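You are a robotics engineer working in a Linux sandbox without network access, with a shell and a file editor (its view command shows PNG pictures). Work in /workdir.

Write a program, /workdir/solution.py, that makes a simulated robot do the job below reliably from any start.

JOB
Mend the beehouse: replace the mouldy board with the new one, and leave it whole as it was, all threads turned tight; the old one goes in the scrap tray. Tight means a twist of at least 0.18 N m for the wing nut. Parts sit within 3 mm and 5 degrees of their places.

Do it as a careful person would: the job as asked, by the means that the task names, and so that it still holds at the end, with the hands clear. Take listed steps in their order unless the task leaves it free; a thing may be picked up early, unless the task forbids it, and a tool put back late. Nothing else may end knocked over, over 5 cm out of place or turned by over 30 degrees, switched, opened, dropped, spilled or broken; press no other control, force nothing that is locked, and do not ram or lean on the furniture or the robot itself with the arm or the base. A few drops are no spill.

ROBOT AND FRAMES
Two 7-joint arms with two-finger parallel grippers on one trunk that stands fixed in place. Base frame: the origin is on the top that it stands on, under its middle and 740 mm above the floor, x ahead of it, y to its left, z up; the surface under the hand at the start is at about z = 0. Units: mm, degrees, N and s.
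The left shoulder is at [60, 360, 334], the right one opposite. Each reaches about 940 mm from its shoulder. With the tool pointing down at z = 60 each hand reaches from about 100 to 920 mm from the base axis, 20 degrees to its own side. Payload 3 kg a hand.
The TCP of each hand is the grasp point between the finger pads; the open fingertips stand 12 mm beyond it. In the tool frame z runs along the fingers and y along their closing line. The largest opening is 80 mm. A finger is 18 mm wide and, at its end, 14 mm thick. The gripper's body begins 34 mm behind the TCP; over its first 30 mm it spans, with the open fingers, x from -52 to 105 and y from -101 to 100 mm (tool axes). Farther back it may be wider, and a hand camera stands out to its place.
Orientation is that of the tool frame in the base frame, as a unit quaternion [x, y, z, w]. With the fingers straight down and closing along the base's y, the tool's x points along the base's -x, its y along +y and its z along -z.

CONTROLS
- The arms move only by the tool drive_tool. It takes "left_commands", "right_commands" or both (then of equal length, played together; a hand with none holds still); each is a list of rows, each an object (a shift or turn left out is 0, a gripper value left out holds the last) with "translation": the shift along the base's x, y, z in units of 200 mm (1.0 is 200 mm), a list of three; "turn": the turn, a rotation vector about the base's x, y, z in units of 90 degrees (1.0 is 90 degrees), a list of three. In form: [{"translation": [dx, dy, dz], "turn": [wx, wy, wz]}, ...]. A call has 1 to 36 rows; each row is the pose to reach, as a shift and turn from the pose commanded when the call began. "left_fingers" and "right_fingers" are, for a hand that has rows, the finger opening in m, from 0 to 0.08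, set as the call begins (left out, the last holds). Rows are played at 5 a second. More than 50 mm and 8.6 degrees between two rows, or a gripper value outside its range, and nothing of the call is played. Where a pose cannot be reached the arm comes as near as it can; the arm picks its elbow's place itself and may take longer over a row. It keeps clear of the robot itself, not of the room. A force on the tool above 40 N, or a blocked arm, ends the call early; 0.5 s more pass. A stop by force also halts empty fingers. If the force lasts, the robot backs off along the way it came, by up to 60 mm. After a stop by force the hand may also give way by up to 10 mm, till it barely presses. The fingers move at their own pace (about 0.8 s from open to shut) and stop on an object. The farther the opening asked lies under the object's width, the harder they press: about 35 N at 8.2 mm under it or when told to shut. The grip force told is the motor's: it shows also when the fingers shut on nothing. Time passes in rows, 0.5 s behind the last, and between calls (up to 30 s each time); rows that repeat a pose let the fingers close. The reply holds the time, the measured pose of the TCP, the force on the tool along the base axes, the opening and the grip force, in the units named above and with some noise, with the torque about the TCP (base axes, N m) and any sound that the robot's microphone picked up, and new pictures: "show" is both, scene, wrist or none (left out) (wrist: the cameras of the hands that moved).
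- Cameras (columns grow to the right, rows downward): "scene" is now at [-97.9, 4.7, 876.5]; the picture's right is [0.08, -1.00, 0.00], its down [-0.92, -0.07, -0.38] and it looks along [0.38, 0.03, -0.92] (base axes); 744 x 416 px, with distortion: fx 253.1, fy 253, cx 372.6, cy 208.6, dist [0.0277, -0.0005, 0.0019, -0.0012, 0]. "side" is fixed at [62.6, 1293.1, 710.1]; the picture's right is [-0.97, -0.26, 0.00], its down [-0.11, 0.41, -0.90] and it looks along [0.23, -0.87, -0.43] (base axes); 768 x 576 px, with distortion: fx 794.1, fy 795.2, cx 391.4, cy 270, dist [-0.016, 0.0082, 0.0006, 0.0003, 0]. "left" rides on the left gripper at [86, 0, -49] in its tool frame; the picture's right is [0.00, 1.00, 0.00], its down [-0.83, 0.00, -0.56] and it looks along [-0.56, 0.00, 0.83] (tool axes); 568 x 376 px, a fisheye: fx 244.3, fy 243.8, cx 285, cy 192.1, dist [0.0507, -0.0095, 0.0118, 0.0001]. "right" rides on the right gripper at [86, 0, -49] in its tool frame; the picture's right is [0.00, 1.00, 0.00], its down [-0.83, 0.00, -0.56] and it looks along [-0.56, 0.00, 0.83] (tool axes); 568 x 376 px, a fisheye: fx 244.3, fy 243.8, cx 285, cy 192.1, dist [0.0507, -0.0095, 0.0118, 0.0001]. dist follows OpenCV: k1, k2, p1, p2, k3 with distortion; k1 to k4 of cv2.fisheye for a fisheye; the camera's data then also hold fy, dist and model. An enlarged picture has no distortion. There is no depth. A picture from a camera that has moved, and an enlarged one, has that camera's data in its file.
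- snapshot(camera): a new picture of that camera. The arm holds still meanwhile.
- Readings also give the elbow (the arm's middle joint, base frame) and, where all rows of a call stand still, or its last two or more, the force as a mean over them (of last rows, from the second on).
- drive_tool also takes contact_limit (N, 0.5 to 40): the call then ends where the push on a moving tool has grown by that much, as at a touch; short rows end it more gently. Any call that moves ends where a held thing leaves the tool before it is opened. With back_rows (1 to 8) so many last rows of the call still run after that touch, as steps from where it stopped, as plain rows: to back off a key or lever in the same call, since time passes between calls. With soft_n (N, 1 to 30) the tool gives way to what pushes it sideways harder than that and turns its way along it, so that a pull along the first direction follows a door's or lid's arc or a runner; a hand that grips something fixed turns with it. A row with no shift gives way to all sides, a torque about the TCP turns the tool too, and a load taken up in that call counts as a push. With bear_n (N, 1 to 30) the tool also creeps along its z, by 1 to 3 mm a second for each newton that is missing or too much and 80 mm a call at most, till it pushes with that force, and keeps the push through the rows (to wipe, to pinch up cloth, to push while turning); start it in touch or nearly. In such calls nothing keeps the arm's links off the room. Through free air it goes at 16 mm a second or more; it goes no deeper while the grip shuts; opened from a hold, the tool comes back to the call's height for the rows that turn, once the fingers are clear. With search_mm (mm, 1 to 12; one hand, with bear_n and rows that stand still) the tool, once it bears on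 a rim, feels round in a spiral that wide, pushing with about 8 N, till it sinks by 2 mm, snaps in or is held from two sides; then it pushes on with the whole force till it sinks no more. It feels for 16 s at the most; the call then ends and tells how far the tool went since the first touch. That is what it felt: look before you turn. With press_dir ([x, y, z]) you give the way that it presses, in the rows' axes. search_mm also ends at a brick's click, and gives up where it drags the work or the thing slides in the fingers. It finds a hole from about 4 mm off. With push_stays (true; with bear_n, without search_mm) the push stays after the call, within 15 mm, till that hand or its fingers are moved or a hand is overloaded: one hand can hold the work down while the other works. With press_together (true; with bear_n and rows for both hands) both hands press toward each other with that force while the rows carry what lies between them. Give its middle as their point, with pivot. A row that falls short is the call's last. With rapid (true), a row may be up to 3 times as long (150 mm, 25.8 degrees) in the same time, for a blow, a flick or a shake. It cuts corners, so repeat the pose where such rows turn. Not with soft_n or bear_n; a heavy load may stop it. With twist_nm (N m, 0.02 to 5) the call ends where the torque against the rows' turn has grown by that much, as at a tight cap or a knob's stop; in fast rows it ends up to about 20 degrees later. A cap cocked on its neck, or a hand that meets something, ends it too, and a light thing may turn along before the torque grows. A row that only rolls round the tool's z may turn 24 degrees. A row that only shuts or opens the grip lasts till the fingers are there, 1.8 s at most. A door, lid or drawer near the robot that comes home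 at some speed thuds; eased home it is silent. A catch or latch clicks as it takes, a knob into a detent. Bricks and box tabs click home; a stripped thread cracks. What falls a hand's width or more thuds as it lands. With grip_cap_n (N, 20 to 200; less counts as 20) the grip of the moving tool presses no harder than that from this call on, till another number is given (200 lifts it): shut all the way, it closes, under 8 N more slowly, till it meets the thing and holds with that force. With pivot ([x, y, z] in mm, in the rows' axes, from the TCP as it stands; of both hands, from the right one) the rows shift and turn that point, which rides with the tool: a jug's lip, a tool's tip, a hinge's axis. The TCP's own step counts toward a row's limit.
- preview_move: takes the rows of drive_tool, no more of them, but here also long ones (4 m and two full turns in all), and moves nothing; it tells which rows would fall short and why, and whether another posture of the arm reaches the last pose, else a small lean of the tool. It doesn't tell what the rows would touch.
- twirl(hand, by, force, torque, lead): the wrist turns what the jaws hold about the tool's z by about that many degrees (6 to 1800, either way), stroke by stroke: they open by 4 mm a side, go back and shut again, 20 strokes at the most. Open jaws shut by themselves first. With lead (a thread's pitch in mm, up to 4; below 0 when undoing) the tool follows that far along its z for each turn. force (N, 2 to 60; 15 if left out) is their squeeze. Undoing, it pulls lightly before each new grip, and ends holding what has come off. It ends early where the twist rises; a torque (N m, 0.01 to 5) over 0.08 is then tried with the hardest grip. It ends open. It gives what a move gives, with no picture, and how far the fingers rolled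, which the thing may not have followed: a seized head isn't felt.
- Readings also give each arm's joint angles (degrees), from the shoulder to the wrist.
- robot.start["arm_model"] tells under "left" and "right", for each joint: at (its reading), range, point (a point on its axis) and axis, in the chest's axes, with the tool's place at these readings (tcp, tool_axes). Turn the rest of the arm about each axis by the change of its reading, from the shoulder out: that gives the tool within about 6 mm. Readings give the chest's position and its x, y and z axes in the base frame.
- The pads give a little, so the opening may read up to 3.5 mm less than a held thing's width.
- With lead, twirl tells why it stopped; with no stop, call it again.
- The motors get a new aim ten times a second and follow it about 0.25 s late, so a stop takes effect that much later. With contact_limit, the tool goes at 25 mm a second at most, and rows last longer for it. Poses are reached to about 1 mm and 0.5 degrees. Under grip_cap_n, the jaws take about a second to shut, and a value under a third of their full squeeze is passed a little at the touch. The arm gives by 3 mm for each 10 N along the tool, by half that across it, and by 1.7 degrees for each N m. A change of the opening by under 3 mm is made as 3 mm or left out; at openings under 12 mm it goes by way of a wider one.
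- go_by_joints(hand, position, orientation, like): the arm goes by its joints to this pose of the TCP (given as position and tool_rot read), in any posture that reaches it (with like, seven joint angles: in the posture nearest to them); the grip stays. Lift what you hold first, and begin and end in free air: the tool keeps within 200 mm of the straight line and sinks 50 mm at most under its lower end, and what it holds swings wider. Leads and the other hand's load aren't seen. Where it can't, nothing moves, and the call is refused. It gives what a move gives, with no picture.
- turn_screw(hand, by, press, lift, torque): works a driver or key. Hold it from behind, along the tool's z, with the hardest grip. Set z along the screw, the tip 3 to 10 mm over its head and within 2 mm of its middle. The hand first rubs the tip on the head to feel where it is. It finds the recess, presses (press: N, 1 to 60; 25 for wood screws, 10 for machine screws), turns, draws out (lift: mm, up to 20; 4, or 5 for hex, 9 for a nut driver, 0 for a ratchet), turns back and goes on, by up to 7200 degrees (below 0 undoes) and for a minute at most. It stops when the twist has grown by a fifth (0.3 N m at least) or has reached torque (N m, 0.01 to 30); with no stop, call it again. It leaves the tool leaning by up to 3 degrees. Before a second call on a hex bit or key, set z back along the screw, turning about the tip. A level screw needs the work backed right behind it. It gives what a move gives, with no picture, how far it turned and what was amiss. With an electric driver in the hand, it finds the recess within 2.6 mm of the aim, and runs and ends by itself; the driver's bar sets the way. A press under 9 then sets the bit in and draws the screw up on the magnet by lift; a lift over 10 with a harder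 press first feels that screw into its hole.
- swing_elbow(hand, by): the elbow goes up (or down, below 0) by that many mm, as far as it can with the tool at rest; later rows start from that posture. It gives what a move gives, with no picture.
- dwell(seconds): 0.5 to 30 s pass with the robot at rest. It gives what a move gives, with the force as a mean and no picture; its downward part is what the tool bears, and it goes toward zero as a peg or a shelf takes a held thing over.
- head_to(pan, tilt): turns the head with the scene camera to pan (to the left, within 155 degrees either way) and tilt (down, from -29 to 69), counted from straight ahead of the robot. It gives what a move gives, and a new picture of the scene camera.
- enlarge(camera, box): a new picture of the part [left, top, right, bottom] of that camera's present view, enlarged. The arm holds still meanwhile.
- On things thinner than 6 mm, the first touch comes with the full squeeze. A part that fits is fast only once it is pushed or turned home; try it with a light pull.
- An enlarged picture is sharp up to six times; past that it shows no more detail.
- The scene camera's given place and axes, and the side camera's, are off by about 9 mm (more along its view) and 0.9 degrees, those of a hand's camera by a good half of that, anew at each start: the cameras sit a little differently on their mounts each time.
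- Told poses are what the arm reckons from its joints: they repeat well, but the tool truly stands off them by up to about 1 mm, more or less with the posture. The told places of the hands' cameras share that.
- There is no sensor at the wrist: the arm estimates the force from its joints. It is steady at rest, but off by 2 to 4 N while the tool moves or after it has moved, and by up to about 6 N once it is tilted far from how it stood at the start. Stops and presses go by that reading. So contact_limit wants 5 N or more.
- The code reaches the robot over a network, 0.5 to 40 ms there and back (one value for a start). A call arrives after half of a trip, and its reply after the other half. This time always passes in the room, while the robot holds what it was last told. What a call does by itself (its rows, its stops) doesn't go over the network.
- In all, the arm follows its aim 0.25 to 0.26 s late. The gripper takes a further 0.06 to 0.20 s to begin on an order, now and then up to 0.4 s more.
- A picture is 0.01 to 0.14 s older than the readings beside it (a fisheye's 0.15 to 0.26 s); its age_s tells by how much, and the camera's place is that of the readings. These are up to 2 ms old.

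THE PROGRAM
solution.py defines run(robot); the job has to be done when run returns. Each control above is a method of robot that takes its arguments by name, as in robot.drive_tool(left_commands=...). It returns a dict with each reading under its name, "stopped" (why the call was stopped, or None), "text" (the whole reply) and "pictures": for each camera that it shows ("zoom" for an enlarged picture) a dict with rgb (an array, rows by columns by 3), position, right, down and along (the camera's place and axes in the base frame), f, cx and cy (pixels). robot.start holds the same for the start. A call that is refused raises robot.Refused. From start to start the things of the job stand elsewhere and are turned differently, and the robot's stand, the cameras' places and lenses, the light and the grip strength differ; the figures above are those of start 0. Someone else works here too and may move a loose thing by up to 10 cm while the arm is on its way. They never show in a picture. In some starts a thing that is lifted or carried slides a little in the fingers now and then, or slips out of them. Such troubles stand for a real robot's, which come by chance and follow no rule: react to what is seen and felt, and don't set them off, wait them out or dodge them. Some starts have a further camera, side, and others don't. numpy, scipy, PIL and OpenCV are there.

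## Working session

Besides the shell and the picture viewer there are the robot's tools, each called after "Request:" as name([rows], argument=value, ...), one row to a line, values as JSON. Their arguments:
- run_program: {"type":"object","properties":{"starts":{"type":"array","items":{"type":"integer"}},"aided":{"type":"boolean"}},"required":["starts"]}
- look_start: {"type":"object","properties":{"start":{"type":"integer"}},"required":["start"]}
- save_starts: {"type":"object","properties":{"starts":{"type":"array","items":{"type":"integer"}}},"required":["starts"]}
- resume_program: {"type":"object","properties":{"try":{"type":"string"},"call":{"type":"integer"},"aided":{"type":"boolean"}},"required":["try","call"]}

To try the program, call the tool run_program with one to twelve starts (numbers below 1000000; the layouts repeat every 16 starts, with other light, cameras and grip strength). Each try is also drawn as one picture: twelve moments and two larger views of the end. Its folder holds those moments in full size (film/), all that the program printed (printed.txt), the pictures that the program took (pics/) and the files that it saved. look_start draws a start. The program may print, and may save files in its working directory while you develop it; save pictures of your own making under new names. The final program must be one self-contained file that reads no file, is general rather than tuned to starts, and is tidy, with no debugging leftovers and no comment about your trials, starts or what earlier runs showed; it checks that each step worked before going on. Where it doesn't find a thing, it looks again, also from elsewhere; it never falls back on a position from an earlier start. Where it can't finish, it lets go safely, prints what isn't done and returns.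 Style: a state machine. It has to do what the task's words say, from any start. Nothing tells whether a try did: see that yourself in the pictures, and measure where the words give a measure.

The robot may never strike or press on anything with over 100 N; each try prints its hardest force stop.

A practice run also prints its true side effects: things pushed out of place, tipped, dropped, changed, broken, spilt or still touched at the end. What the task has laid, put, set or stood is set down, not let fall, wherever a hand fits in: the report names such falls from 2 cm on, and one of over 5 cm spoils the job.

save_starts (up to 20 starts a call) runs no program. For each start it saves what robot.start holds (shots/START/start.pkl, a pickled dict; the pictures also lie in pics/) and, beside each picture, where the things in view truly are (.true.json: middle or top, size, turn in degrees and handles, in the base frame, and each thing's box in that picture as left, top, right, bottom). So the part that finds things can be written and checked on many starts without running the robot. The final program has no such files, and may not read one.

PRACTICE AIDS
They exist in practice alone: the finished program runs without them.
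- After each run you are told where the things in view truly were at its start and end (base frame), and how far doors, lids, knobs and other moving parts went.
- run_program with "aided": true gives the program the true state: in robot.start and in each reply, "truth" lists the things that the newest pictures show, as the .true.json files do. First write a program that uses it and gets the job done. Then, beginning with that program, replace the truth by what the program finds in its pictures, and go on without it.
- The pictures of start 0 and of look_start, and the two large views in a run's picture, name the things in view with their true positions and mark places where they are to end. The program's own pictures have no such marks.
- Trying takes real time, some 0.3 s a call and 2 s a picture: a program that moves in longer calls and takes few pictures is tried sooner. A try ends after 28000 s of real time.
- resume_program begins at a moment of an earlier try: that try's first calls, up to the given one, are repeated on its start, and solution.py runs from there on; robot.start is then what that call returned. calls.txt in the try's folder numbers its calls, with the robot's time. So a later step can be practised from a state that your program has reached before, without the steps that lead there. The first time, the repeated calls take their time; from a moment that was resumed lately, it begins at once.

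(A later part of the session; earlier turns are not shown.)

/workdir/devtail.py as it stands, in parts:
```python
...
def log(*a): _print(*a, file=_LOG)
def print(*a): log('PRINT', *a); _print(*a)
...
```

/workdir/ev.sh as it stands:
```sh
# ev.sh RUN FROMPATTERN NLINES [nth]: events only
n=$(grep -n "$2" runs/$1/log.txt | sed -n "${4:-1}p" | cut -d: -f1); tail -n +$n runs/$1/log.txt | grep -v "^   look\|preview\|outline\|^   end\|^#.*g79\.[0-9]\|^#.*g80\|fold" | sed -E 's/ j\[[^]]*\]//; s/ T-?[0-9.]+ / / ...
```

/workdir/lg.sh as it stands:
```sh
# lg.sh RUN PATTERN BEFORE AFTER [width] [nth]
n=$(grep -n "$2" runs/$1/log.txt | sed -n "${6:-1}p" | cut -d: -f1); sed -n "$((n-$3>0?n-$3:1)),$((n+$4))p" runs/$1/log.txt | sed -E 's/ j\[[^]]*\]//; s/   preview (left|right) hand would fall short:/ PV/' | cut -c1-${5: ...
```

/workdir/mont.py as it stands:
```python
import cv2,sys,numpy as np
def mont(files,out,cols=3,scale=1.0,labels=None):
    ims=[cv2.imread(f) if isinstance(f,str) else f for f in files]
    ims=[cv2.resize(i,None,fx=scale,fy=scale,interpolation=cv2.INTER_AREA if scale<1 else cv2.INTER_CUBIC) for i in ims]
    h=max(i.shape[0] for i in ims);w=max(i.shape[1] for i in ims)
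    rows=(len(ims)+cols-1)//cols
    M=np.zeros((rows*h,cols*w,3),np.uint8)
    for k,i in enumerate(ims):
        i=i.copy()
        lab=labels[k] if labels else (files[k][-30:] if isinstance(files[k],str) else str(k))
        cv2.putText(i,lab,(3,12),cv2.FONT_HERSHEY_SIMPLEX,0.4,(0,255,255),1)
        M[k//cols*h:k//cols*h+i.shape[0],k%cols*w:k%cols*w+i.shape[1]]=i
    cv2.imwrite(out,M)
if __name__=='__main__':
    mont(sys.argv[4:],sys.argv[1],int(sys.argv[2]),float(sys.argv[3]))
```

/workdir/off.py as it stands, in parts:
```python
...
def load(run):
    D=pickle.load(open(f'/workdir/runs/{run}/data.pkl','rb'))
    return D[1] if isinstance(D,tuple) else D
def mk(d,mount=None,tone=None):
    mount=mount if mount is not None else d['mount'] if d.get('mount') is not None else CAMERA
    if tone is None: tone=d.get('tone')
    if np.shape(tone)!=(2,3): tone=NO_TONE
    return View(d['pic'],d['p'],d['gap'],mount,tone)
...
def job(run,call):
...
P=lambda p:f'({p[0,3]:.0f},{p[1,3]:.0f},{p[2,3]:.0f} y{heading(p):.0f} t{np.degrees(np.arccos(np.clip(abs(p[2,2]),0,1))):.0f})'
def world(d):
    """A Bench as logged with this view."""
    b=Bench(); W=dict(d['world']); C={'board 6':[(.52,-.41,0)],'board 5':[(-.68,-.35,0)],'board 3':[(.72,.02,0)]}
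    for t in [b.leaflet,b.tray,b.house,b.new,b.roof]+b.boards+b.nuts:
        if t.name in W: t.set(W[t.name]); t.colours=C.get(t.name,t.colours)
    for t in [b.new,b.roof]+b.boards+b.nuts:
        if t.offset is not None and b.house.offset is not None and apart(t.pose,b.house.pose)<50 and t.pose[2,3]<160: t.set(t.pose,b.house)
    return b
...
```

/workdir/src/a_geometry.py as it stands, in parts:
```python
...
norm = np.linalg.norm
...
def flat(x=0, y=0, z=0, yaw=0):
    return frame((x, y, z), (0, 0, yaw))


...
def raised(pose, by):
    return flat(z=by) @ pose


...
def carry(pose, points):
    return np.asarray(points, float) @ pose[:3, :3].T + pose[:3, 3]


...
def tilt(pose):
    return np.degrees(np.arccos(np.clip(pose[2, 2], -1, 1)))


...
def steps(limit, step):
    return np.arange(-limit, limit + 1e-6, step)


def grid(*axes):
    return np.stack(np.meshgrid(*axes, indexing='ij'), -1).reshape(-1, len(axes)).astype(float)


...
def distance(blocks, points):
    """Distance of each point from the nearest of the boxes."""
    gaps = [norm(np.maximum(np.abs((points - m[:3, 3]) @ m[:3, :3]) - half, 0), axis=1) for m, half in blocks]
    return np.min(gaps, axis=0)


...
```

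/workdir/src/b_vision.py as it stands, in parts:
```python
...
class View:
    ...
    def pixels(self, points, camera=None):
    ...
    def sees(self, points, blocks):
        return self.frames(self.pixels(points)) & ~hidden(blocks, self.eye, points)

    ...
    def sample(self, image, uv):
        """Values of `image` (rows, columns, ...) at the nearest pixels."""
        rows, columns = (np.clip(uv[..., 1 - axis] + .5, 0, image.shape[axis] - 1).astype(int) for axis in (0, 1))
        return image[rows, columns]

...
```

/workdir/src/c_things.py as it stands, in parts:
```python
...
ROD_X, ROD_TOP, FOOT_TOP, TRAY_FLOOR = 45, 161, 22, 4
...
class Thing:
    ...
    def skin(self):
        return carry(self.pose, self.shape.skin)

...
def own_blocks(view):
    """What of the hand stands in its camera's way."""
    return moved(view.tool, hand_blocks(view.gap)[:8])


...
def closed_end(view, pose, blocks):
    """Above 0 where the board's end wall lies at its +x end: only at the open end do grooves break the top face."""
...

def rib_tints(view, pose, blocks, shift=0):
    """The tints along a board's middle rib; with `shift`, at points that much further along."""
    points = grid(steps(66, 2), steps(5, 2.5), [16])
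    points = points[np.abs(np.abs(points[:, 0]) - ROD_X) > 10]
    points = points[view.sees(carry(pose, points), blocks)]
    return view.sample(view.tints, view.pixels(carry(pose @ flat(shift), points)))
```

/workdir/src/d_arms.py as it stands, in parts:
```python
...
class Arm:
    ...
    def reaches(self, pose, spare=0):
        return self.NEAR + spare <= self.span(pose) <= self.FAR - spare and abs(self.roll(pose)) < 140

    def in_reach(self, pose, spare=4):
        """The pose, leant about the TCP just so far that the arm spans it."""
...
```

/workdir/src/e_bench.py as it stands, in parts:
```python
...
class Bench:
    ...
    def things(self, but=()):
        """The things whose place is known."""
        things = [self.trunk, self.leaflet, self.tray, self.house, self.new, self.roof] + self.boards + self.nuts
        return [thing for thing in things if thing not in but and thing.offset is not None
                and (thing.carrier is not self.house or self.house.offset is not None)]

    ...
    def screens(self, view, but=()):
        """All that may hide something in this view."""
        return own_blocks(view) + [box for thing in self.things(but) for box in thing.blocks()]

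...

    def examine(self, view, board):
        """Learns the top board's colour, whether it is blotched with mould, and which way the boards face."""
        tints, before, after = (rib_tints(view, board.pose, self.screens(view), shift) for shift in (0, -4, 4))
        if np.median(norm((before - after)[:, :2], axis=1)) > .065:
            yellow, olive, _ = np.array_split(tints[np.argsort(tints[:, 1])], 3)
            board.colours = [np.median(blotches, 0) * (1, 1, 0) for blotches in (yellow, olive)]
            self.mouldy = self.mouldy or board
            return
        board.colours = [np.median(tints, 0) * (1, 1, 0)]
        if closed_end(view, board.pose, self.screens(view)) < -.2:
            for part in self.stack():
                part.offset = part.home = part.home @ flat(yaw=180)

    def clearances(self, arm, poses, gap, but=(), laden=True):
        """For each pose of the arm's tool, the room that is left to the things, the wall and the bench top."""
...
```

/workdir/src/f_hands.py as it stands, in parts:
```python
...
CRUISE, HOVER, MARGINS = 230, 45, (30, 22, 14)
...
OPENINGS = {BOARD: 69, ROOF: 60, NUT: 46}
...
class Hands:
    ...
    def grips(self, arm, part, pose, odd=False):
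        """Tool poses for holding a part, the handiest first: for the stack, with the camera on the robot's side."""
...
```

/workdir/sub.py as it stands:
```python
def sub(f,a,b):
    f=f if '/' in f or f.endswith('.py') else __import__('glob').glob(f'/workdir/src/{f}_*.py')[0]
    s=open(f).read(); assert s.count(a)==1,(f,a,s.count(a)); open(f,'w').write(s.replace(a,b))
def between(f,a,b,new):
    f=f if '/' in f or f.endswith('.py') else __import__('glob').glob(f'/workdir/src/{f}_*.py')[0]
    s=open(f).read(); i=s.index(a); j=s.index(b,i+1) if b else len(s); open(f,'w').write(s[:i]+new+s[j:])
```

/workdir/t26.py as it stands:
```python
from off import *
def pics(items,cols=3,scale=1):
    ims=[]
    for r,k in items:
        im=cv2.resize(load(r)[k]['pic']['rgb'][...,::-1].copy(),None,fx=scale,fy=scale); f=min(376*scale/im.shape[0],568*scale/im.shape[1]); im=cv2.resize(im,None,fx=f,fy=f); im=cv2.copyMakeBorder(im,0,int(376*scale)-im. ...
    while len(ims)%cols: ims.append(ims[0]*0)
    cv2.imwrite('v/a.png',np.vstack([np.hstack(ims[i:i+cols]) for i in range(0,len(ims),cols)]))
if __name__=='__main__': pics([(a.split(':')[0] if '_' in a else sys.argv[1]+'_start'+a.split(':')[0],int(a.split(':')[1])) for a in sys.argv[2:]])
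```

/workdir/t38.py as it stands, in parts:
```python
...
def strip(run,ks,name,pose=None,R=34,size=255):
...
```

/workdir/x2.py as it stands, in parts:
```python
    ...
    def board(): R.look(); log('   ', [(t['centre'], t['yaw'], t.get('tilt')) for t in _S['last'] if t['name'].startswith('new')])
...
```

View /workdir/v/a.png

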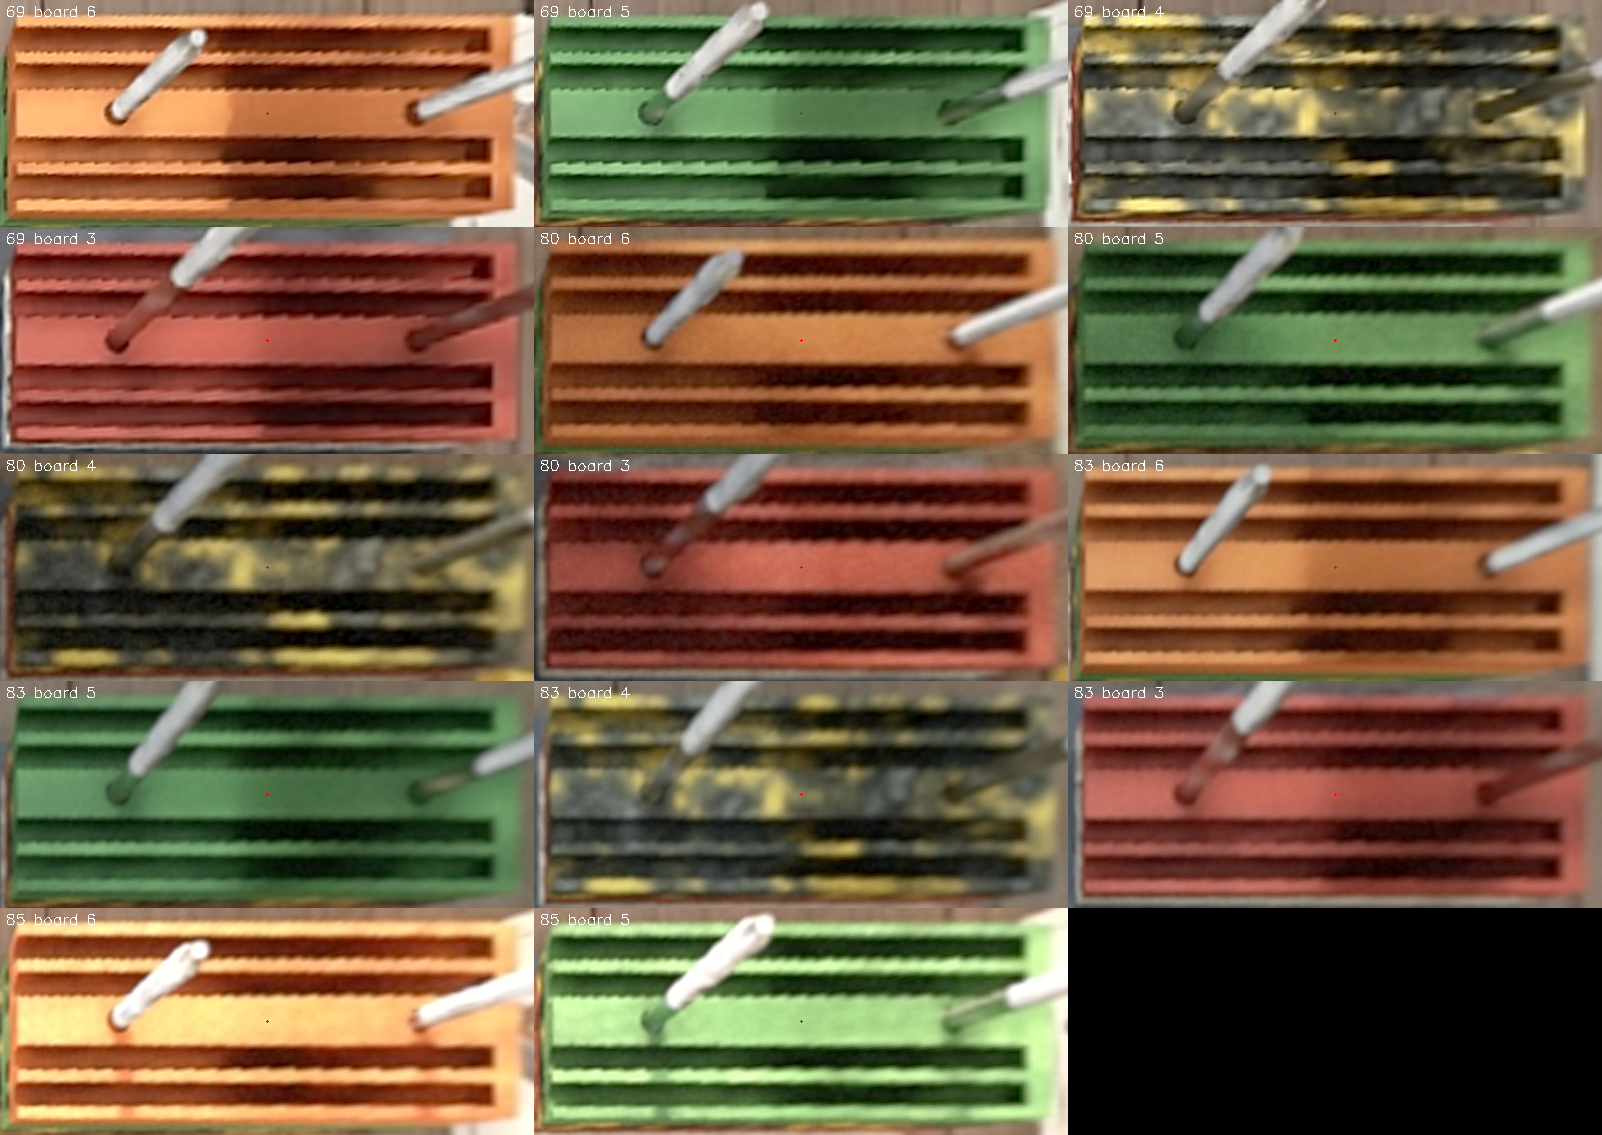

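```bash
cd /workdir && cat > t62.py <<'EOF'
from off import *
rows=pickle.load(open('exam.pkl','rb'))
F={}
for run,k,n,d,pose in rows:
    v=mk(d); b=world(d); 
    blocks=own_blocks(v)+b.house.blocks()
    pts=grid(steps(66,2),steps(5,2.5),[16]); pts=pts[np.abs(np.abs(pts[:,0])-ROD_X)>10]; pts=pts[v.sees(carry(pose,pts),blocks)]
    S=lambda im,s:v.sample(im,v.pixels(carry(pose@flat(s),pts)))
    a,c=S(v.tints,-4),S(v.tints,4)
    ia,ic=S(v.image,-4),S(v.image,4)
    f={'hue':np.median(norm((a-c)[:,:2],axis=1)),'bright':np.median(np.abs(a-c)[:,2]),'img':np.median(norm(ia-ic,axis=1)),
       'rel':np.median(np.abs(np.log(ia/ic)).max(1)),'relG':np.median(np.abs(np.log(ia/ic))[:,1]),
       'chroma':np.median(norm(ia/ia.sum(1,keepdims=True)-ic/ic.sum(1,keepdims=True),axis=1)),
       'relG70':np.quantile(np.abs(np.log(ia/ic))[:,1],.7),
       'chroma70':np.quantile(norm(ia/ia.sum(1,keepdims=True)-ic/ic.sum(1,keepdims=True),axis=1),.7)}
    for key,x in f.items(): F.setdefault(key,[]).append((float(x),n=='board 4',run,n))
for key,L in F.items():
    c=sorted([l for l in L if not l[1]]); m=sorted([l for l in L if l[1]])
    print(key,'clean med %.4f'%c[len(c)//2][0],'top',[(round(x[0],4),x[2][9:],x[3][-1]) for x in c[-4:]],'| mouldy low',[(round(x[0],4),x[2][9:]) for x in m[:3]],'med %.4f'%m[len(m)//2][0],'ratio %.2f'%(m[0][0]/c[-1][0]))
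EOF
python t62.py
```

```text
hue clean med 0.0245 top [(0.0417, '43', '6'), (0.0421, '57', '6'), (0.0455, '85', '5'), (0.0847, '85', '6')] | mouldy low [(0.1018, '51'), (0.103, '55'), (0.103, '48')] med 0.1236 ratio 1.20
bright clean med 0.0460 top [(0.0825, '57', '3'), (0.0846, '52', '3'), (0.0872, '57', '6'), (0.0875, '57', '6')] | mouldy low [(0.1939, '64'), (0.1994, '57'), (0.1998, '33')] med 0.2214 ratio 2.22
img clean med 0.0243 top [(0.0359, '51', '3'), (0.0369, '57', '6'), (0.0374, '57', '6'), (0.0375, '57', '5')] | mouldy low [(0.0933, '48'), (0.0952, '65'), (0.0953, '53')] med 0.1054 ratio 2.49
rel clean med 0.0326 top [(0.0489, '48', '3'), (0.0491, '40', '3'), (0.0494, '51', '3'), (0.054, '53', '3')] | mouldy low [(0.0976, '43'), (0.1132, '78'), (0.1146, '55')] med 0.1401 ratio 1.81
relG clean med 0.0229 top [(0.0388, '48', '3'), (0.0391, '57', '3'), (0.0392, '57', '3'), (0.0408, '53', '3')] | mouldy low [(0.0752, '43'), (0.0865, '78'), (0.0878, '55')] med 0.1075 ratio 1.84
chroma clean med 0.0041 top [(0.0068, '71', '6'), (0.0071, '48', '3'), (0.0074, '53', '3'), (0.0075, '71', '3')] | mouldy low [(0.0093, '43'), (0.0127, '64'), (0.0131, '55')] med 0.0180 ratio 1.23
relG70 clean med 0.0416 top [(0.0651, '57', '3'), (0.0655, '57', '3'), (0.0674, '48', '3'), (0.0686, '58', '3')] | mouldy low [(0.1212, '43'), (0.1402, '78'), (0.157, '64')] med 0.1750 ratio 1.77
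chroma70 clean med 0.0062 top [(0.0103, '57', '6'), (0.0104, '48', '3'), (0.0104, '71', '3'), (0.0121, '53', '3')] | mouldy low [(0.0149, '43'), (0.0199, '64'), (0.02, '55')] med 0.0281 ratio 1.23
```

```bash
cd /workdir && cat >> t62.py <<'EOF'
L=[(a[0]*b[0],)+a[1:] for a,b in zip(F['hue'],F['bright'])]
c=sorted([l for l in L if not l[1]]); m=sorted([l for l in L if l[1]]); print('product',c[-4:],m[:2])
EOF
python t62.py | tail -1; cat > t63.py <<'EOF'
from off import *
rows=pickle.load(open('exam.pkl','rb'))
out=[]
for run,k,n,d,pose in rows:
    if n=='board 4': continue
    v=mk(d); b=world(d); blocks=own_blocks(v)+b.house.blocks()
    rib=np.median(rib_tints(v,pose,blocks),0)
    pts=carry(pose,grid(steps(60,4),(-22,-11,11,22),[16])); pts=pts[v.sees(pts,blocks)]
    gr=np.median(v.sample(v.tints,v.pixels(pts)),0)
    rgb=np.median(v.sample(v.picture['rgb'],v.pixels(carry(pose,grid(steps(30,4),[0],[16])))),0)
    ang=lambda c:np.degrees(np.arctan2(c[1],c[0]))
    out.append((n,round(ang(rib)),round(ang(gr)),rib[:2],gr[:2],rgb,run))
for n in('board 6','board 5','board 3'):
    o=sorted([x for x in out if x[0]==n],key=lambda x:x[1])
    print(n,len(o),'rib',np.quantile([x[1] for x in o],[0,.05,.5,.95,1]),'groove',np.quantile([x[2] for x in o],[0,.05,.5,.95,1]))
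    for x in o[:4]+o[-2:]: print('  ',*x[1:])
EOF
python t63.py
```

```text
product [(0.0028338021960667703, False, '036_start57', 'board 3'), (0.0028866508978753203, False, '037_start79', 'board 3'), (0.002960865717409278, False, '038_start85', 'board 5'), (0.0036737405590052674, False, '038_start57', 'board 6')] [(0.02039964394009619, True, '035_start64', 'board 4'), (0.02115981156139135, True, '029_start55', 'board 4')]
board 6 62 rib [-67.   -43.95 -38.   -34.05 -33.  ] groove [-32.   -30.   -26.    -1.05   0.  ]
   -67 -22 [ 0.23 -0.54] [ 0.69 -0.28] [255.  206.5 103. ] 038_start85
   -50 -7 [ 0.34 -0.4 ] [ 0.65 -0.08] [213.5 137.   66. ] 036_start64
   -48 -9 [ 0.37 -0.41] [ 0.67 -0.11] [220. 143.  69.] 035_start64
   -44 -23 [ 0.47 -0.45] [ 0.76 -0.33] [254.5 192.   99. ] 024_start43
   -33 0 [ 0.61 -0.39] [ 0.59 -0.  ] [163.   67.5  26. ] 024_start40
   -33 -12 [ 0.49 -0.32] [ 0.58 -0.12] [138.5  60.   25. ] 029_start45
board 5 61 rib [-155. -154. -151. -148. -147.] groove [-172. -164. -152. -150. -149.]
   -155 -172 [-0.7  -0.33] [-0.59 -0.08] [38.5 61.5 27. ] 024_start40
   -155 -151 [-0.7  -0.33] [-0.65 -0.36] [39.5 72.5 40.5] 036_start63
   -154 -150 [-0.67 -0.32] [-0.68 -0.4 ] [55.5 98.  57.5] 024_start32
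   -154 -149 [-0.69 -0.34] [-0.71 -0.43] [60.  98.5 57.5] 024_start35
   -147 -152 [-0.64 -0.41] [-0.7  -0.38] [53.  85.  43.5] 029_start44
   -147 -155 [-0.62 -0.4 ] [-0.69 -0.31] [54.5 82.  39. ] 035_start66
board 3 53 rib [-2. -1.  0.  4.  9.] groove [ 2.  3.  7. 18. 22.]
   -2 6 [ 0.8  -0.03] [0.74 0.08] [159.5  55.5  42.5] 029_start44
   -2 22 [ 0.75 -0.02] [0.5 0.2] [168.   60.   39.5] 035_start59
   -1 4 [ 0.77 -0.01] [0.78 0.05] [164.5  61.   45. ] 024_start38
   -1 18 [ 0.76 -0.01] [0.49 0.15] [109.   33.5  25. ] 029_start53
   4 11 [0.71 0.04] [0.63 0.12] [139.5  45.   35.5] 029_start51
   9 13 [0.69 0.11] [0.64 0.15] [123.5  41.5  30.5] 029_start45
```

```bash
cd /workdir && cat > e.py <<'EOF'
from sub import *
between('c','def rib_tints(',None,'''def strip(view, pose, blocks, across, shift=0):
    """Pixels along a board's top face, at these distances from its middle; with `shift`, that much further along."""
    points = grid(steps(66, 2), across, [16])
    points = points[np.abs(np.abs(points[:, 0]) - ROD_X) > 10]
    points = points[view.sees(carry(pose, points), blocks)]
    return view.pixels(carry(pose @ flat(shift), points))
''')
between('e','    def examine(','        if closed_end(view, board.pose','''    def examine(self, view, board):
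        """Learns the top board's colour, whether it is blotched with mould, and which way the boards face."""
        along = partial(strip, view, board.pose, self.screens(view))
        tints, before, after = (view.sample(view.tints, along(steps(5, 2.5), shift)) for shift in (0, -4, 4))
        change = np.abs(before - after)
        if np.median(norm(change[:, :2], axis=1)) * np.median(change[:, 2]) > BLOTCHED:
            yellow, olive, _ = np.array_split(tints[np.argsort(tints[:, 1])], 3)
            board.colours = [np.median(blotches, 0) * (1, 1, 0) for blotches in (yellow, olive)]
            self.mouldy = self.mouldy or board
            return
        board.colours = [np.median(tints, 0) * (1, 1, 0)]
        if np.median(view.sample(view.picture['rgb'], along([0])).max(1)) > 245:  # glare: the grooves tell more
            board.colours.append(np.median(view.sample(view.tints, along([-22, -11, 11, 22])), 0) * (1, 1, 0))
''')
sub('e','''SPOTS =''','''BLOTCHED = .009  # along a mouldy board, the product of the changes in hue and in brightness exceeds this
SPOTS =''')
EOF
python e.py; grep -n rib_tints src/*.py devtail.py; for s in 81 84 85; do echo "=== $s"; n=$(grep -n "no hand can" runs/038_start$s/log.txt | head -1 | cut -d: -f1); head -$n runs/038_start$s/log.txt | grep "^==\|PIN\|DROP\|PRINT\|^> relay\|^> drag" | tail -12 | cut -c1-130; done; grep "^==\|PIN\|DROP\|PRINT\|^> relay\|^> drag" runs/038_start84/log.txt | tail -24 | cut -c1-130
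```

```text
=== 81
== scrap at call 192
== scrap at call 206
== restack at call 209
DROP new board [297.4 234.4 215.9 86.9]
PRINT Mishap: dropped on purpose
== recover at call 224
   PIN new board True [391.3 241.4 22.6 89.2] tilt167 err[0.1 1.3 -1.2 -179.8] tilt164
> relay new board
== restack at call 240
> relay new board
> drag new board
PRINT Mishap: no hand can get at the new board
=== 84
== scrap at call 251
== restack at call 254
== restack at call 273
DROP board 5 [286.2 39.0 216.8 -0.4]
PRINT Mishap: dropped on purpose
== recover at call 291
   PIN board 5 True [288.3 56.3 15.9 -0.3] tilt33 err[1.2 -1.0 -1.4 -0.3] tilt37
> relay board 5
== restack at call 307
> relay board 5
> drag board 5
PRINT Mishap: no hand can get at the board 5
=== 85
== unscrew at call 215
== unstack at call 215
== unstack at call 229
== scrap at call 232
== scrap at call 246
== restack at call 249
== restack at call 268
== restack at call 287
== fasten at call 287
> relay near wing nut
> drag near wing nut
PRINT Mishap: no hand can get at the near wing nut
== recover at call 387
   PIN board 5 True [288.2 56.3 16.1 -0.1] tilt33 err[1.2 -1.0 -1.2 -0.1] tilt37
> relay board 5
== restack at call 403
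> relay board 5
> drag board 5
PRINT Mishap: no hand can get at the board 5
== recover at call 403
   PIN board 5 True [288.1 56.6 16.6 0.1] tilt34 err[1.0 -0.9 -0.7 0.1] tilt37
> relay board 5
== restack at call 419
> relay board 5
> drag board 5
PRINT Mishap: no hand can get at the board 5
== recover at call 419
   PIN board 5 True [288.1 56.5 18.2 -1.1] tilt34 err[1.3 -1.0 0.9 -1.1] tilt37
> relay board 5
== restack at call 457
== restack at call 480
== restack at call 499
== restack at call 518
== fasten at call 518
PRINT Mishap: the right hand cannot get at the near wing nut
PRINT Not done: the near wing nut is not known to be tight; the far wing nut is not known to be tight
```

```bash
cd /workdir && W=140 ./ev.sh 038_start84 "== fasten" 20; tail -12 runs/038_start84/log.txt | cut -c1-260; echo; W=150 ./ev.sh 038_start84 "== recover at call 419" 16; grep -n "look" runs/038_start84/log.txt | awk '{print $3,$4}' | sed -n '60,80p' | tr '\n' ' '; echo;  grep -n "look" runs/038_start81/log.txt | awk '{print $3,$4}' | sed -n '45,62p' | tr '\n' ' '; echo; grep -n "look" runs/038_start85/log.txt | awk '{print $3,$4}' | sed -n '60,80p' | tr '\n' ' '; ./lg.sh 038_start85 "== fasten" 0 12 200
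```

```text
== fasten at call 518
> seize right near wing nut 
#521 884.1 r n12 [389.5 296.3 59.1] -10 F[-2 2 0] g46.5 
 track near wing nut False 0.00 [389.4 296.3 0.0 -10.6] err[72.4 30.3 0.0 -21.6] tilt0
 seek [450.0 19.0 0.0 -60.0] 0.99
 track near wing nut True 0.60 [442.4 13.0 0.0 -116.3] err[0.4 1.0 0.0 -0.3] tilt0
PRINT Mishap: the right hand cannot get at the near wing nut
> clear right
#524 891.7 r n21 [389.1 296.1 229.8] -11 F[-0 -1 -3] g58.5 
#526 899.6 r n31 [299.8 -600.1 519.2] -0 F[-2 1 1] g58.5 
> clear left
PRINT Not done: the near wing nut is not known to be tight; the far wing nut is not known to be tight
> seize right near wing nut 
#521 884.1 r n12 [389.5 296.3 59.1] -10 F[-2 2 0] T-0.02 g46.5 j[90 62 -38 76 40 56 55]  
   look 148 #522
   track near wing nut False 0.00 [389.4 296.3 0.0 -10.6] err[72.4 30.3 0.0 -21.6] tilt0
   seek [450.0 19.0 0.0 -60.0] 0.99
   track near wing nut True 0.60 [442.4 13.0 0.0 -116.3] err[0.4 1.0 0.0 -0.3] tilt0
PRINT Mishap: the right hand cannot get at the near wing nut
> clear right
#524 891.7 r n21 [389.1 296.1 229.8] -11 F[-0 -1 -3] T-0.03 g58.5 j[75 40 -16 76 11 65 68]  
#526 899.6 r n31 [299.8 -600.1 519.2] -0 F[-2 1 1] T-0.15 g58.5 j[20 -55 -36 124 -30 104 -10]  
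> clear left
PRINT Not done: the near wing nut is not known to be tight; the far wing nut is not known to be tight

== recover at call 419
> clear right
> trace board 5
> locate board 5
 patches [288.9 54.1] [285. 45.]
 track board 5 True [288.1 56.5 18.2 -1.1] err[1.3 -1.0 0.9 -1.1] tilt37
 PIN board 5 True [288.1 56.5 18.2 -1.1] tilt34 err[1.3 -1.0 0.9 -1.1] tilt37
> relay board 5
> seize left board 5 
#445 752.6 l n36 [248.3 43.6 84.9] 179 F[-4 -2 -3] g69.3 
 track board 5 True [289.6 56.1 18.2 -0.5] err[2.8 -1.4 0.9 -0.5] tilt37
#447 754.1 l n3 [242.0 29.9 57.5] 179 F[-4 -1 -1] g69.3 
#448 756.6 l n10 [250.6 41.6 40.1] 179 F[-4 -1 -2] g69.3 
#449 758.3 l n2 [250.7 41.5 39.9] 179 F[-4 -1 -1] g56.8 
#450 760.4 l n8 [250.5 41.5 84.8] 179 F[-2 -2 -2] g56.8 
 fit [-2.3 0.6 -1.1] [ 0.3 -1.4 0.4] 0.74
59 #263 60 #266 61 #269 62 #273 63 #277 64 #282 65 #285 66 #295 67 #298 68 #299 69 #302 70 #303 71 #306 72 #307 73 #311 74 #314 75 #315 76 #318 77 #319 78 #322 79 #323 
44 #209 45 #213 46 #218 47 #228 48 #231 49 #232 50 #235 51 #236 52 #239 53 #240 54 #245 55 #248 56 #249 57 #252 58 #253 59 #256 60 #257 61 #262 
59 #268 60 #272 61 #277 62 #280 63 #283 64 #287 65 #292 66 #295 67 #296 68 #299 69 #300 70 #303 71 #304 72 #308 73 #311 74 #312 75 #315 76 #316 77 #319 78 #320 79 #324 == fasten at call 287
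> relay near wing nut
> drag near wing nut
PRINT Mishap: no hand can get at the near wing nut
== recover at call 287
> clear right
#289 508.4 r n7 [284.6 168.7 229.5] 1 F[-1 1 1] T0.00 g72.6  
> trace near wing nut
> locate near wing nut
#291 511.1 r n10 [335.2 129.0 329.7] 60 F[-2 2 0] T0.02 g80.1  
   look 65 #292
   patches [309.9  88. ]
#294 513.6 r n9 [309.6 88.2 230.6] 6 F[-1 2 1] T0.20 g80.1  
```

```bash
cd /workdir && cat > t64.py <<'EOF'
from off import *
def why(run,call,name):
    J,b,h=job(run,call); part=next(t for t in b.things() if t.name==name)
    print('=====',run,name,P(part.pose),'tilt %.0f'%tilt(part.pose)); print([(t.name,P(t.pose)) for t in b.things() if t.carrier is not b.house])
    for arm in (h.right,h.left):
        out=[]
        for g in h.grips(arm,part,part.pose,True):
            if not arm.reaches(g): continue
            descent=[arm.in_reach(p,0) for p in (g,g@flat(z=-HOVER/2),raised(g,HOVER))]
            c=b.clearances(arm,descent,OPENINGS[part.shape],[part],laden=False)
            out.append((c.min(),c,g))
        out.sort(key=lambda o:-o[0])
        print(arm.side,len(out))
        for m,c,g in out[:6]:
            near={t.name:round(float(distance(arm.blocks(g,OPENINGS[part.shape],False),t.skin()).min()),1) for t in b.things([part])}
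            print('  ',c,P(g),'axis',g[:3,2],{k:v for k,v in near.items() if v<12})
    return J,b,h,part
if __name__=='__main__':
    why('038_start85',287,'near wing nut'); why('038_start84',307,'board 5'); why('038_start81',240,'new board')
EOF
python t64.py; python t26.py 038 85:65 85:67 84:68 84:70 81:49 81:51
```

```text
===== 038_start85 near wing nut (310,86,0 y122 t0) tilt 0
[('robot', '(0,0,0 y-0 t0)'), ('leaflet', '(568,47,0 y6 t0)'), ('scrap tray', '(258,-72,0 y16 t0)'), ('beehouse', '(285,168,0 y1 t0)'), ('board 6', '(258,-73,4 y16 t0)'), ('near wing nut', '(310,86,0 y122 t0)'), ('far wing nut', '(601,-290,0 y-15 t0)')]
right 118
   [0. 0. 0.] (310,86,14 y122 t0) axis [-0.  0. -1.] {'beehouse': 1.3, 'new board': 0.0, 'roof': 0.0, 'board 1': 10.0, 'board 2': 1.0, 'board 3': 0.0, 'board 4': 0.0, 'board 5': 0.0}
   [0. 0. 0.] (310,86,14 y122 t0) axis [-0.  0. -1.] {'beehouse': 1.3, 'new board': 0.0, 'roof': 0.0, 'board 1': 10.0, 'board 2': 1.0, 'board 3': 0.0, 'board 4': 0.0, 'board 5': 0.0}
   [0. 0. 0.] (310,86,16 y122 t12) axis [ 0.11 -0.18 -0.98] {'beehouse': 1.5, 'new board': 0.0, 'roof': 0.0, 'board 1': 7.4, 'board 2': 0.0, 'board 3': 0.0, 'board 4': 0.0, 'board 5': 0.0}
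   [0. 0. 0.] (310,86,16 y122 t12) axis [ 0.11 -0.18 -0.98] {'beehouse': 1.5, 'new board': 0.0, 'roof': 0.0, 'board 1': 7.4, 'board 2': 0.0, 'board 3': 0.0, 'board 4': 0.0, 'board 5': 0.0}
   [0. 0. 0.] (310,86,16 y32 t12) axis [-0.18 -0.11 -0.98] {'beehouse': 0.0, 'new board': 0.0, 'roof': 0.0, 'board 1': 5.6, 'board 2': 0.0, 'board 3': 0.0, 'board 4': 0.0, 'board 5': 0.0}
   [0.   3.37 0.  ] (310,86,16 y122 t18) axis [-0.17  0.26 -0.95] {'scrap tray': 0.0, 'beehouse': 1.3, 'roof': 3.4, 'board 3': 9.9, 'board 4': 9.9}
left 118
   [0. 0. 0.] (310,86,14 y-58 t0) axis [ 0. -0. -1.] {'beehouse': 0.0, 'new board': 0.0, 'roof': 0.0, 'board 1': 9.9, 'board 2': 0.0, 'board 3': 0.0, 'board 4': 0.0, 'board 5': 0.0}
   [0. 0. 0.] (310,86,14 y-58 t0) axis [ 0. -0. -1.] {'beehouse': 0.0, 'new board': 0.0, 'roof': 0.0, 'board 1': 9.9, 'board 2': 0.0, 'board 3': 0.0, 'board 4': 0.0, 'board 5': 0.0}
   [0. 0. 0.] (310,86,16 y-58 t12) axis [-0.11  0.18 -0.98] {'beehouse': 2.3, 'new board': 0.0, 'roof': 0.0, 'board 2': 8.5, 'board 3': 0.0, 'board 4': 0.0, 'board 5': 0.0}
   [0. 0. 0.] (310,86,16 y-58 t12) axis [-0.11  0.18 -0.98] {'beehouse': 2.3, 'new board': 0.0, 'roof': 0.0, 'board 2': 8.5, 'board 3': 0.0, 'board 4': 0.0, 'board 5': 0.0}
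   [0. 0. 0.] (310,86,16 y-148 t12) axis [ 0.18  0.11 -0.98] {'beehouse': 0.0, 'new board': 0.0, 'roof': 0.0, 'board 1': 7.1, 'board 2': 0.0, 'board 3': 0.0, 'board 4': 0.0, 'board 5': 0.0}
   [0. 0. 0.] (310,86,16 y-148 t18) axis [-0.26 -0.17 -0.95] {'beehouse': 0.0, 'new board': 0.0, 'roof': 0.0, 'board 1': 2.5, 'board 2': 0.0, 'board 3': 0.0, 'board 4': 0.0, 'board 5': 0.0}
===== 038_start84 board 5 (288,56,16 y-0 t33) tilt 33
[('robot', '(0,0,0 y-0 t0)'), ('leaflet', '(571,89,0 y11 t0)'), ('scrap tray', '(211,-167,0 y-17 t0)'), ('beehouse', '(285,119,0 y0 t0)'), ('roof', '(285,310,0 y90 t0)'), ('board 4', '(213,-163,4 y164 t0)'), ('board 5', '(288,56,16 y-0 t33)'), ('board 6', '(420,-154,0 y75 t0)'), ('near wing nut', '(389,296,0 y-11 t0)'), ('far wing nut', '(419,-5,0 y-178 t0)')]
right 0
left 0
===== 038_start81 new board (391,241,23 y89 t13) tilt 167
[('robot', '(0,0,0 y-0 t0)'), ('leaflet', '(583,155,0 y-0 t0)'), ('scrap tray', '(292,-124,0 y-32 t0)'), ('beehouse', '(236,169,0 y-0 t0)'), ('new board', '(391,241,23 y89 t13)'), ('roof', '(375,40,0 y60 t0)'), ('board 4', '(292,-123,4 y148 t0)'), ('board 5', '(466,-200,0 y60 t0)'), ('board 6', '(360,-335,0 y-30 t0)'), ('near wing nut', '(419,221,0 y156 t0)'), ('far wing nut', '(569,-201,0 y165 t0)')]
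right 0
left 0
```

View /workdir/v/a.png

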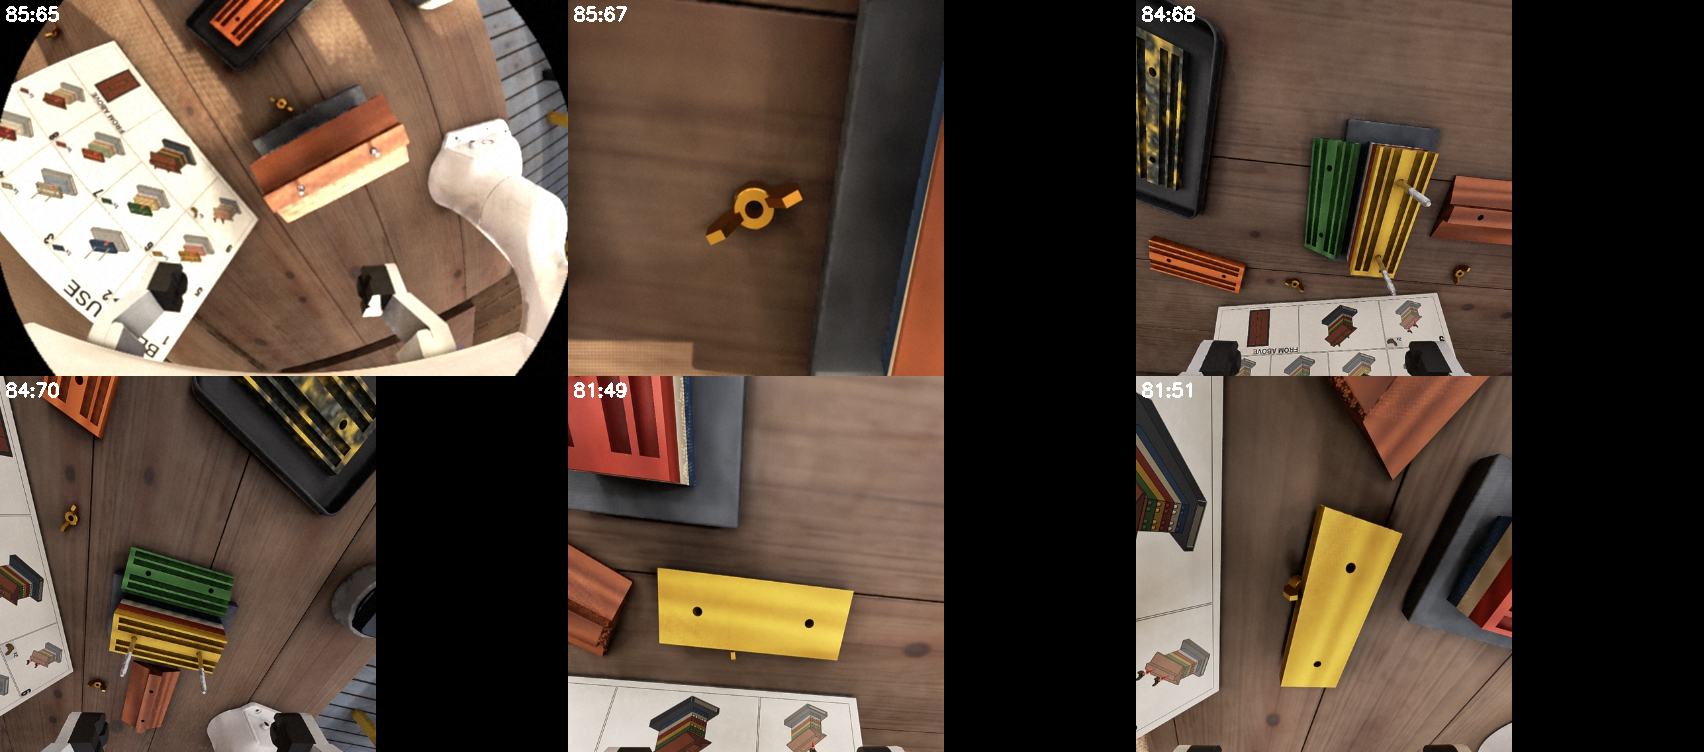

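```bash
cd /workdir && ./lg.sh 038_start83 "PRINT Mishap: the right hand was stopped in row 13" 14 5 200; grep -n "blocked" runs/038_start83/log.txt | cut -c1-200; echo; W=150 ./ev.sh 038_start84 "DROP board 5" 50; echo; W=150 ./ev.sh 037_start73 "> drag" 14
```

```text
   hold new board [ 0.4 -0.2 21. ] err[0.2 0.5 0.6 -0.1] tilt0
> set_down left  
#237 415.2 l n16 [362.5 -328.6 15.8] 150 F[0 0 2] T0.07 g57.6 row 15 (left changed by as much as was asked; the  
   lower 0.9
#238 417.2 l n6 [362.0 -327.5 60.9] 150 F[2 -0 1] T-0.12 g68.4  
   look 50 #239
   end 1.59
   track new board True 1.00 [375.2 -335.6 0.0 -30.0] err[0.2 0.4 0.0 -0.0] tilt0
== restack at call 239
#241 425.9 l n36 [498.2 613.1 445.5] 1 F[0 0 -1] T0.01 g68.4  
#242 428.2 l n9 [381.1 818.1 519.9] 55 F[1 0 0] T-0.04 g68.4  
#243 fold [49.4, -3.2, -102.1, 90.0, -3.2, 89.2, 2.2]
> seize right new board 
#246 436.2 r n15 [364.7 -336.5 71.2] -29 F[2 1 -1] T0.07 g68.8 row 13 (right hand): the arm was blocked (arm near 
PRINT Mishap: the right hand was stopped in row 13 (right hand): the arm was blocked (arm near the robot's body); the commanded pose is now the measured one
== recover at call 246
> clear right
#248 441.6 r n19 [364.2 -336.8 229.3] -29 F[2 0 -3] T-0.03 g79.6  
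== restack at call 248
> seize right new board 
347:#246 436.2 r n15 [364.7 -336.5 71.2] -29 F[2 1 -1] T0.07 g68.8 j[-76 5 71 170 -30 9 54] row 13 (right hand): the arm was blocked (arm near 
348:PRINT Mishap: the right hand was stopped in row 13 (right hand): the arm was blocked (arm near the robot's body); the commanded pose is now the measured one

DROP board 5 [407.9 -73.8 232.8 60.1]
#178 356.4 r n2 [402.6 -82.8 260.4] 60 F[0 1 -1] g0.0 
PRINT Mishap: dropped on purpose
== recover at call 178
> clear right
> trace board 5
> locate board 5
 patches [409.5 -71.6]
 track board 5 True [408.3 -73.5 12.7 53.4] err[-1.3 0.6 -2.5 0.4] tilt17
 PIN board 5 True [408.3 -73.5 12.7 53.4] tilt11 err[-1.3 0.6 -2.5 0.4] tilt17
> relay board 5
> seize right board 5 
#197 378.5 r n19 [414.9 -61.8 72.7] 53 F[-0 0 1] g69.3 
 track board 5 True [408.9 -75.8 12.7 54.5] err[-0.6 -1.7 -2.5 1.5] tilt17
#199 379.6 r n2 [409.2 -63.2 50.1] 55 F[-1 -0 -0] g69.3 
#200 382.2 r n10 [414.0 -63.1 28.5] 55 F[0 -0 -0] g69.3 
#201 383.8 r n2 [413.9 -63.0 28.5] 55 F[0 -0 -0] g58.1 
#202 386.0 r n8 [414.1 -63.5 73.1] 55 F[-0 1 0] g58.1 
 fit [1.2 0. 2.3] [-0.2 0.2 -0.1] 0.46
 fit [1.2 0. 2.3] [-0.2 0.2 -0.1] 0.46
PRINT Mishap: the board 5 has slipped
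== recover at call 203
> clear right
#205 393.5 r n19 [414.4 -63.1 229.9] 55 F[-0 0 1] g58.1 
 fit [1.1 0. 2.1] [-0.2 0.4 -0. ] 0.43
 fit [1.1 0. 2.1] [-0.2 0.4 -0. ] 0.43
> bring right 
#208 399.4 r n13 [378.9 -309.3 58.5] 135 F[-1 -0 0] g58.1 
> set_down right 
#209 402.9 r n16 [379.0 -309.3 12.3] 135 F[1 1 -1] g57.8 row 15 (right passed its limit at 40 N (the readin 
PRINT Mishap: the right hand was stopped in row 15 (right hand): the force on the tool passed its limit at 40 N (the readings are from after the stop)
== recover at call 209
> clear right
#211 409.9 r n25 [379.1 -309.3 230.0] 135 F[-2 1 0] g57.8 
 fit [ 1.4 -0.2 3.4] [-0.5 0.2 0. ] 0.65
 hold board 5 [13.6 -0.2 10.5] err[-0.2 0.2 0.5 -0.1] tilt3
> bring right 
#214 413.1 r n6 [380.5 -310.2 55.9] 135 F[0 1 2] g57.8 
 fit [ 0.1 -0.1 -0. ] [-0.5 -0.1 -0. ] 0.68
 hold board 5 [13.5 -0.2 10.5] err[0.1 0.3 0.4 -0.1] tilt3
> set_down right 
#216 416.4 r n16 [380.5 -310.8 13.0] 135 F[0 1 2] g57.8 row 12 (right touch
 lower 2.5
#217 418.4 r n6 [380.9 -310.7 57.8] 135 F[0 -1 0] g68.8 
 track board 5 True 1.15 [389.4 -321.0 0.0 134.9] err[0.4 -0.0 0.0 -0.1] tilt0
> trace board 5
> locate board 5
 patches [ 389.1 -321.2]
 track board 5 True 1.13 [389.0 -321.0 0.0 134.9] err[-0.0 -0.0 0.0 -0.1] tilt0
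 PIN board 5 True [389.0 -321.0 0.0 134.9] tilt0 err[-0.0 -0.0 0.0 -0.1] tilt0

> drag new board
#176 359.0 r n23 [157.8 209.1 72.8] 122 F[-1 0 -0] g0.0 
 track new board True 1.05,1.14 [104.5 194.6 0.0 -177.8] 
#178 360.9 r n3 [157.4 209.5 41.5] 122 F[-0 1 1] g0.0 
#179 362.6 r n9 [157.8 209.5 28.5] 122 F[-0 2 2] g0.0 row 6 (right touch
#180 369.3 r n31 [218.6 240.0 28.2] 122 F[-2 0 6] g0.0 
#181 371.0 r n6 [217.4 239.5 86.3] 122 F[1 1 -1] g0.0 
> find new board
 track new board True 1.13 [156.7 219.7 0.0 -176.8] 
> relay new board
> seize right new board 
#235 388.4 r n29 [196.9 221.2 59.0] -177 F[-1 0 1] g68.6 
 track new board True 1.13 [156.3 221.9 0.0 -177.1] 
#237 390.9 r n2 [195.9 224.1 35.9] -177 F[-2 -1 0] g68.6 
```

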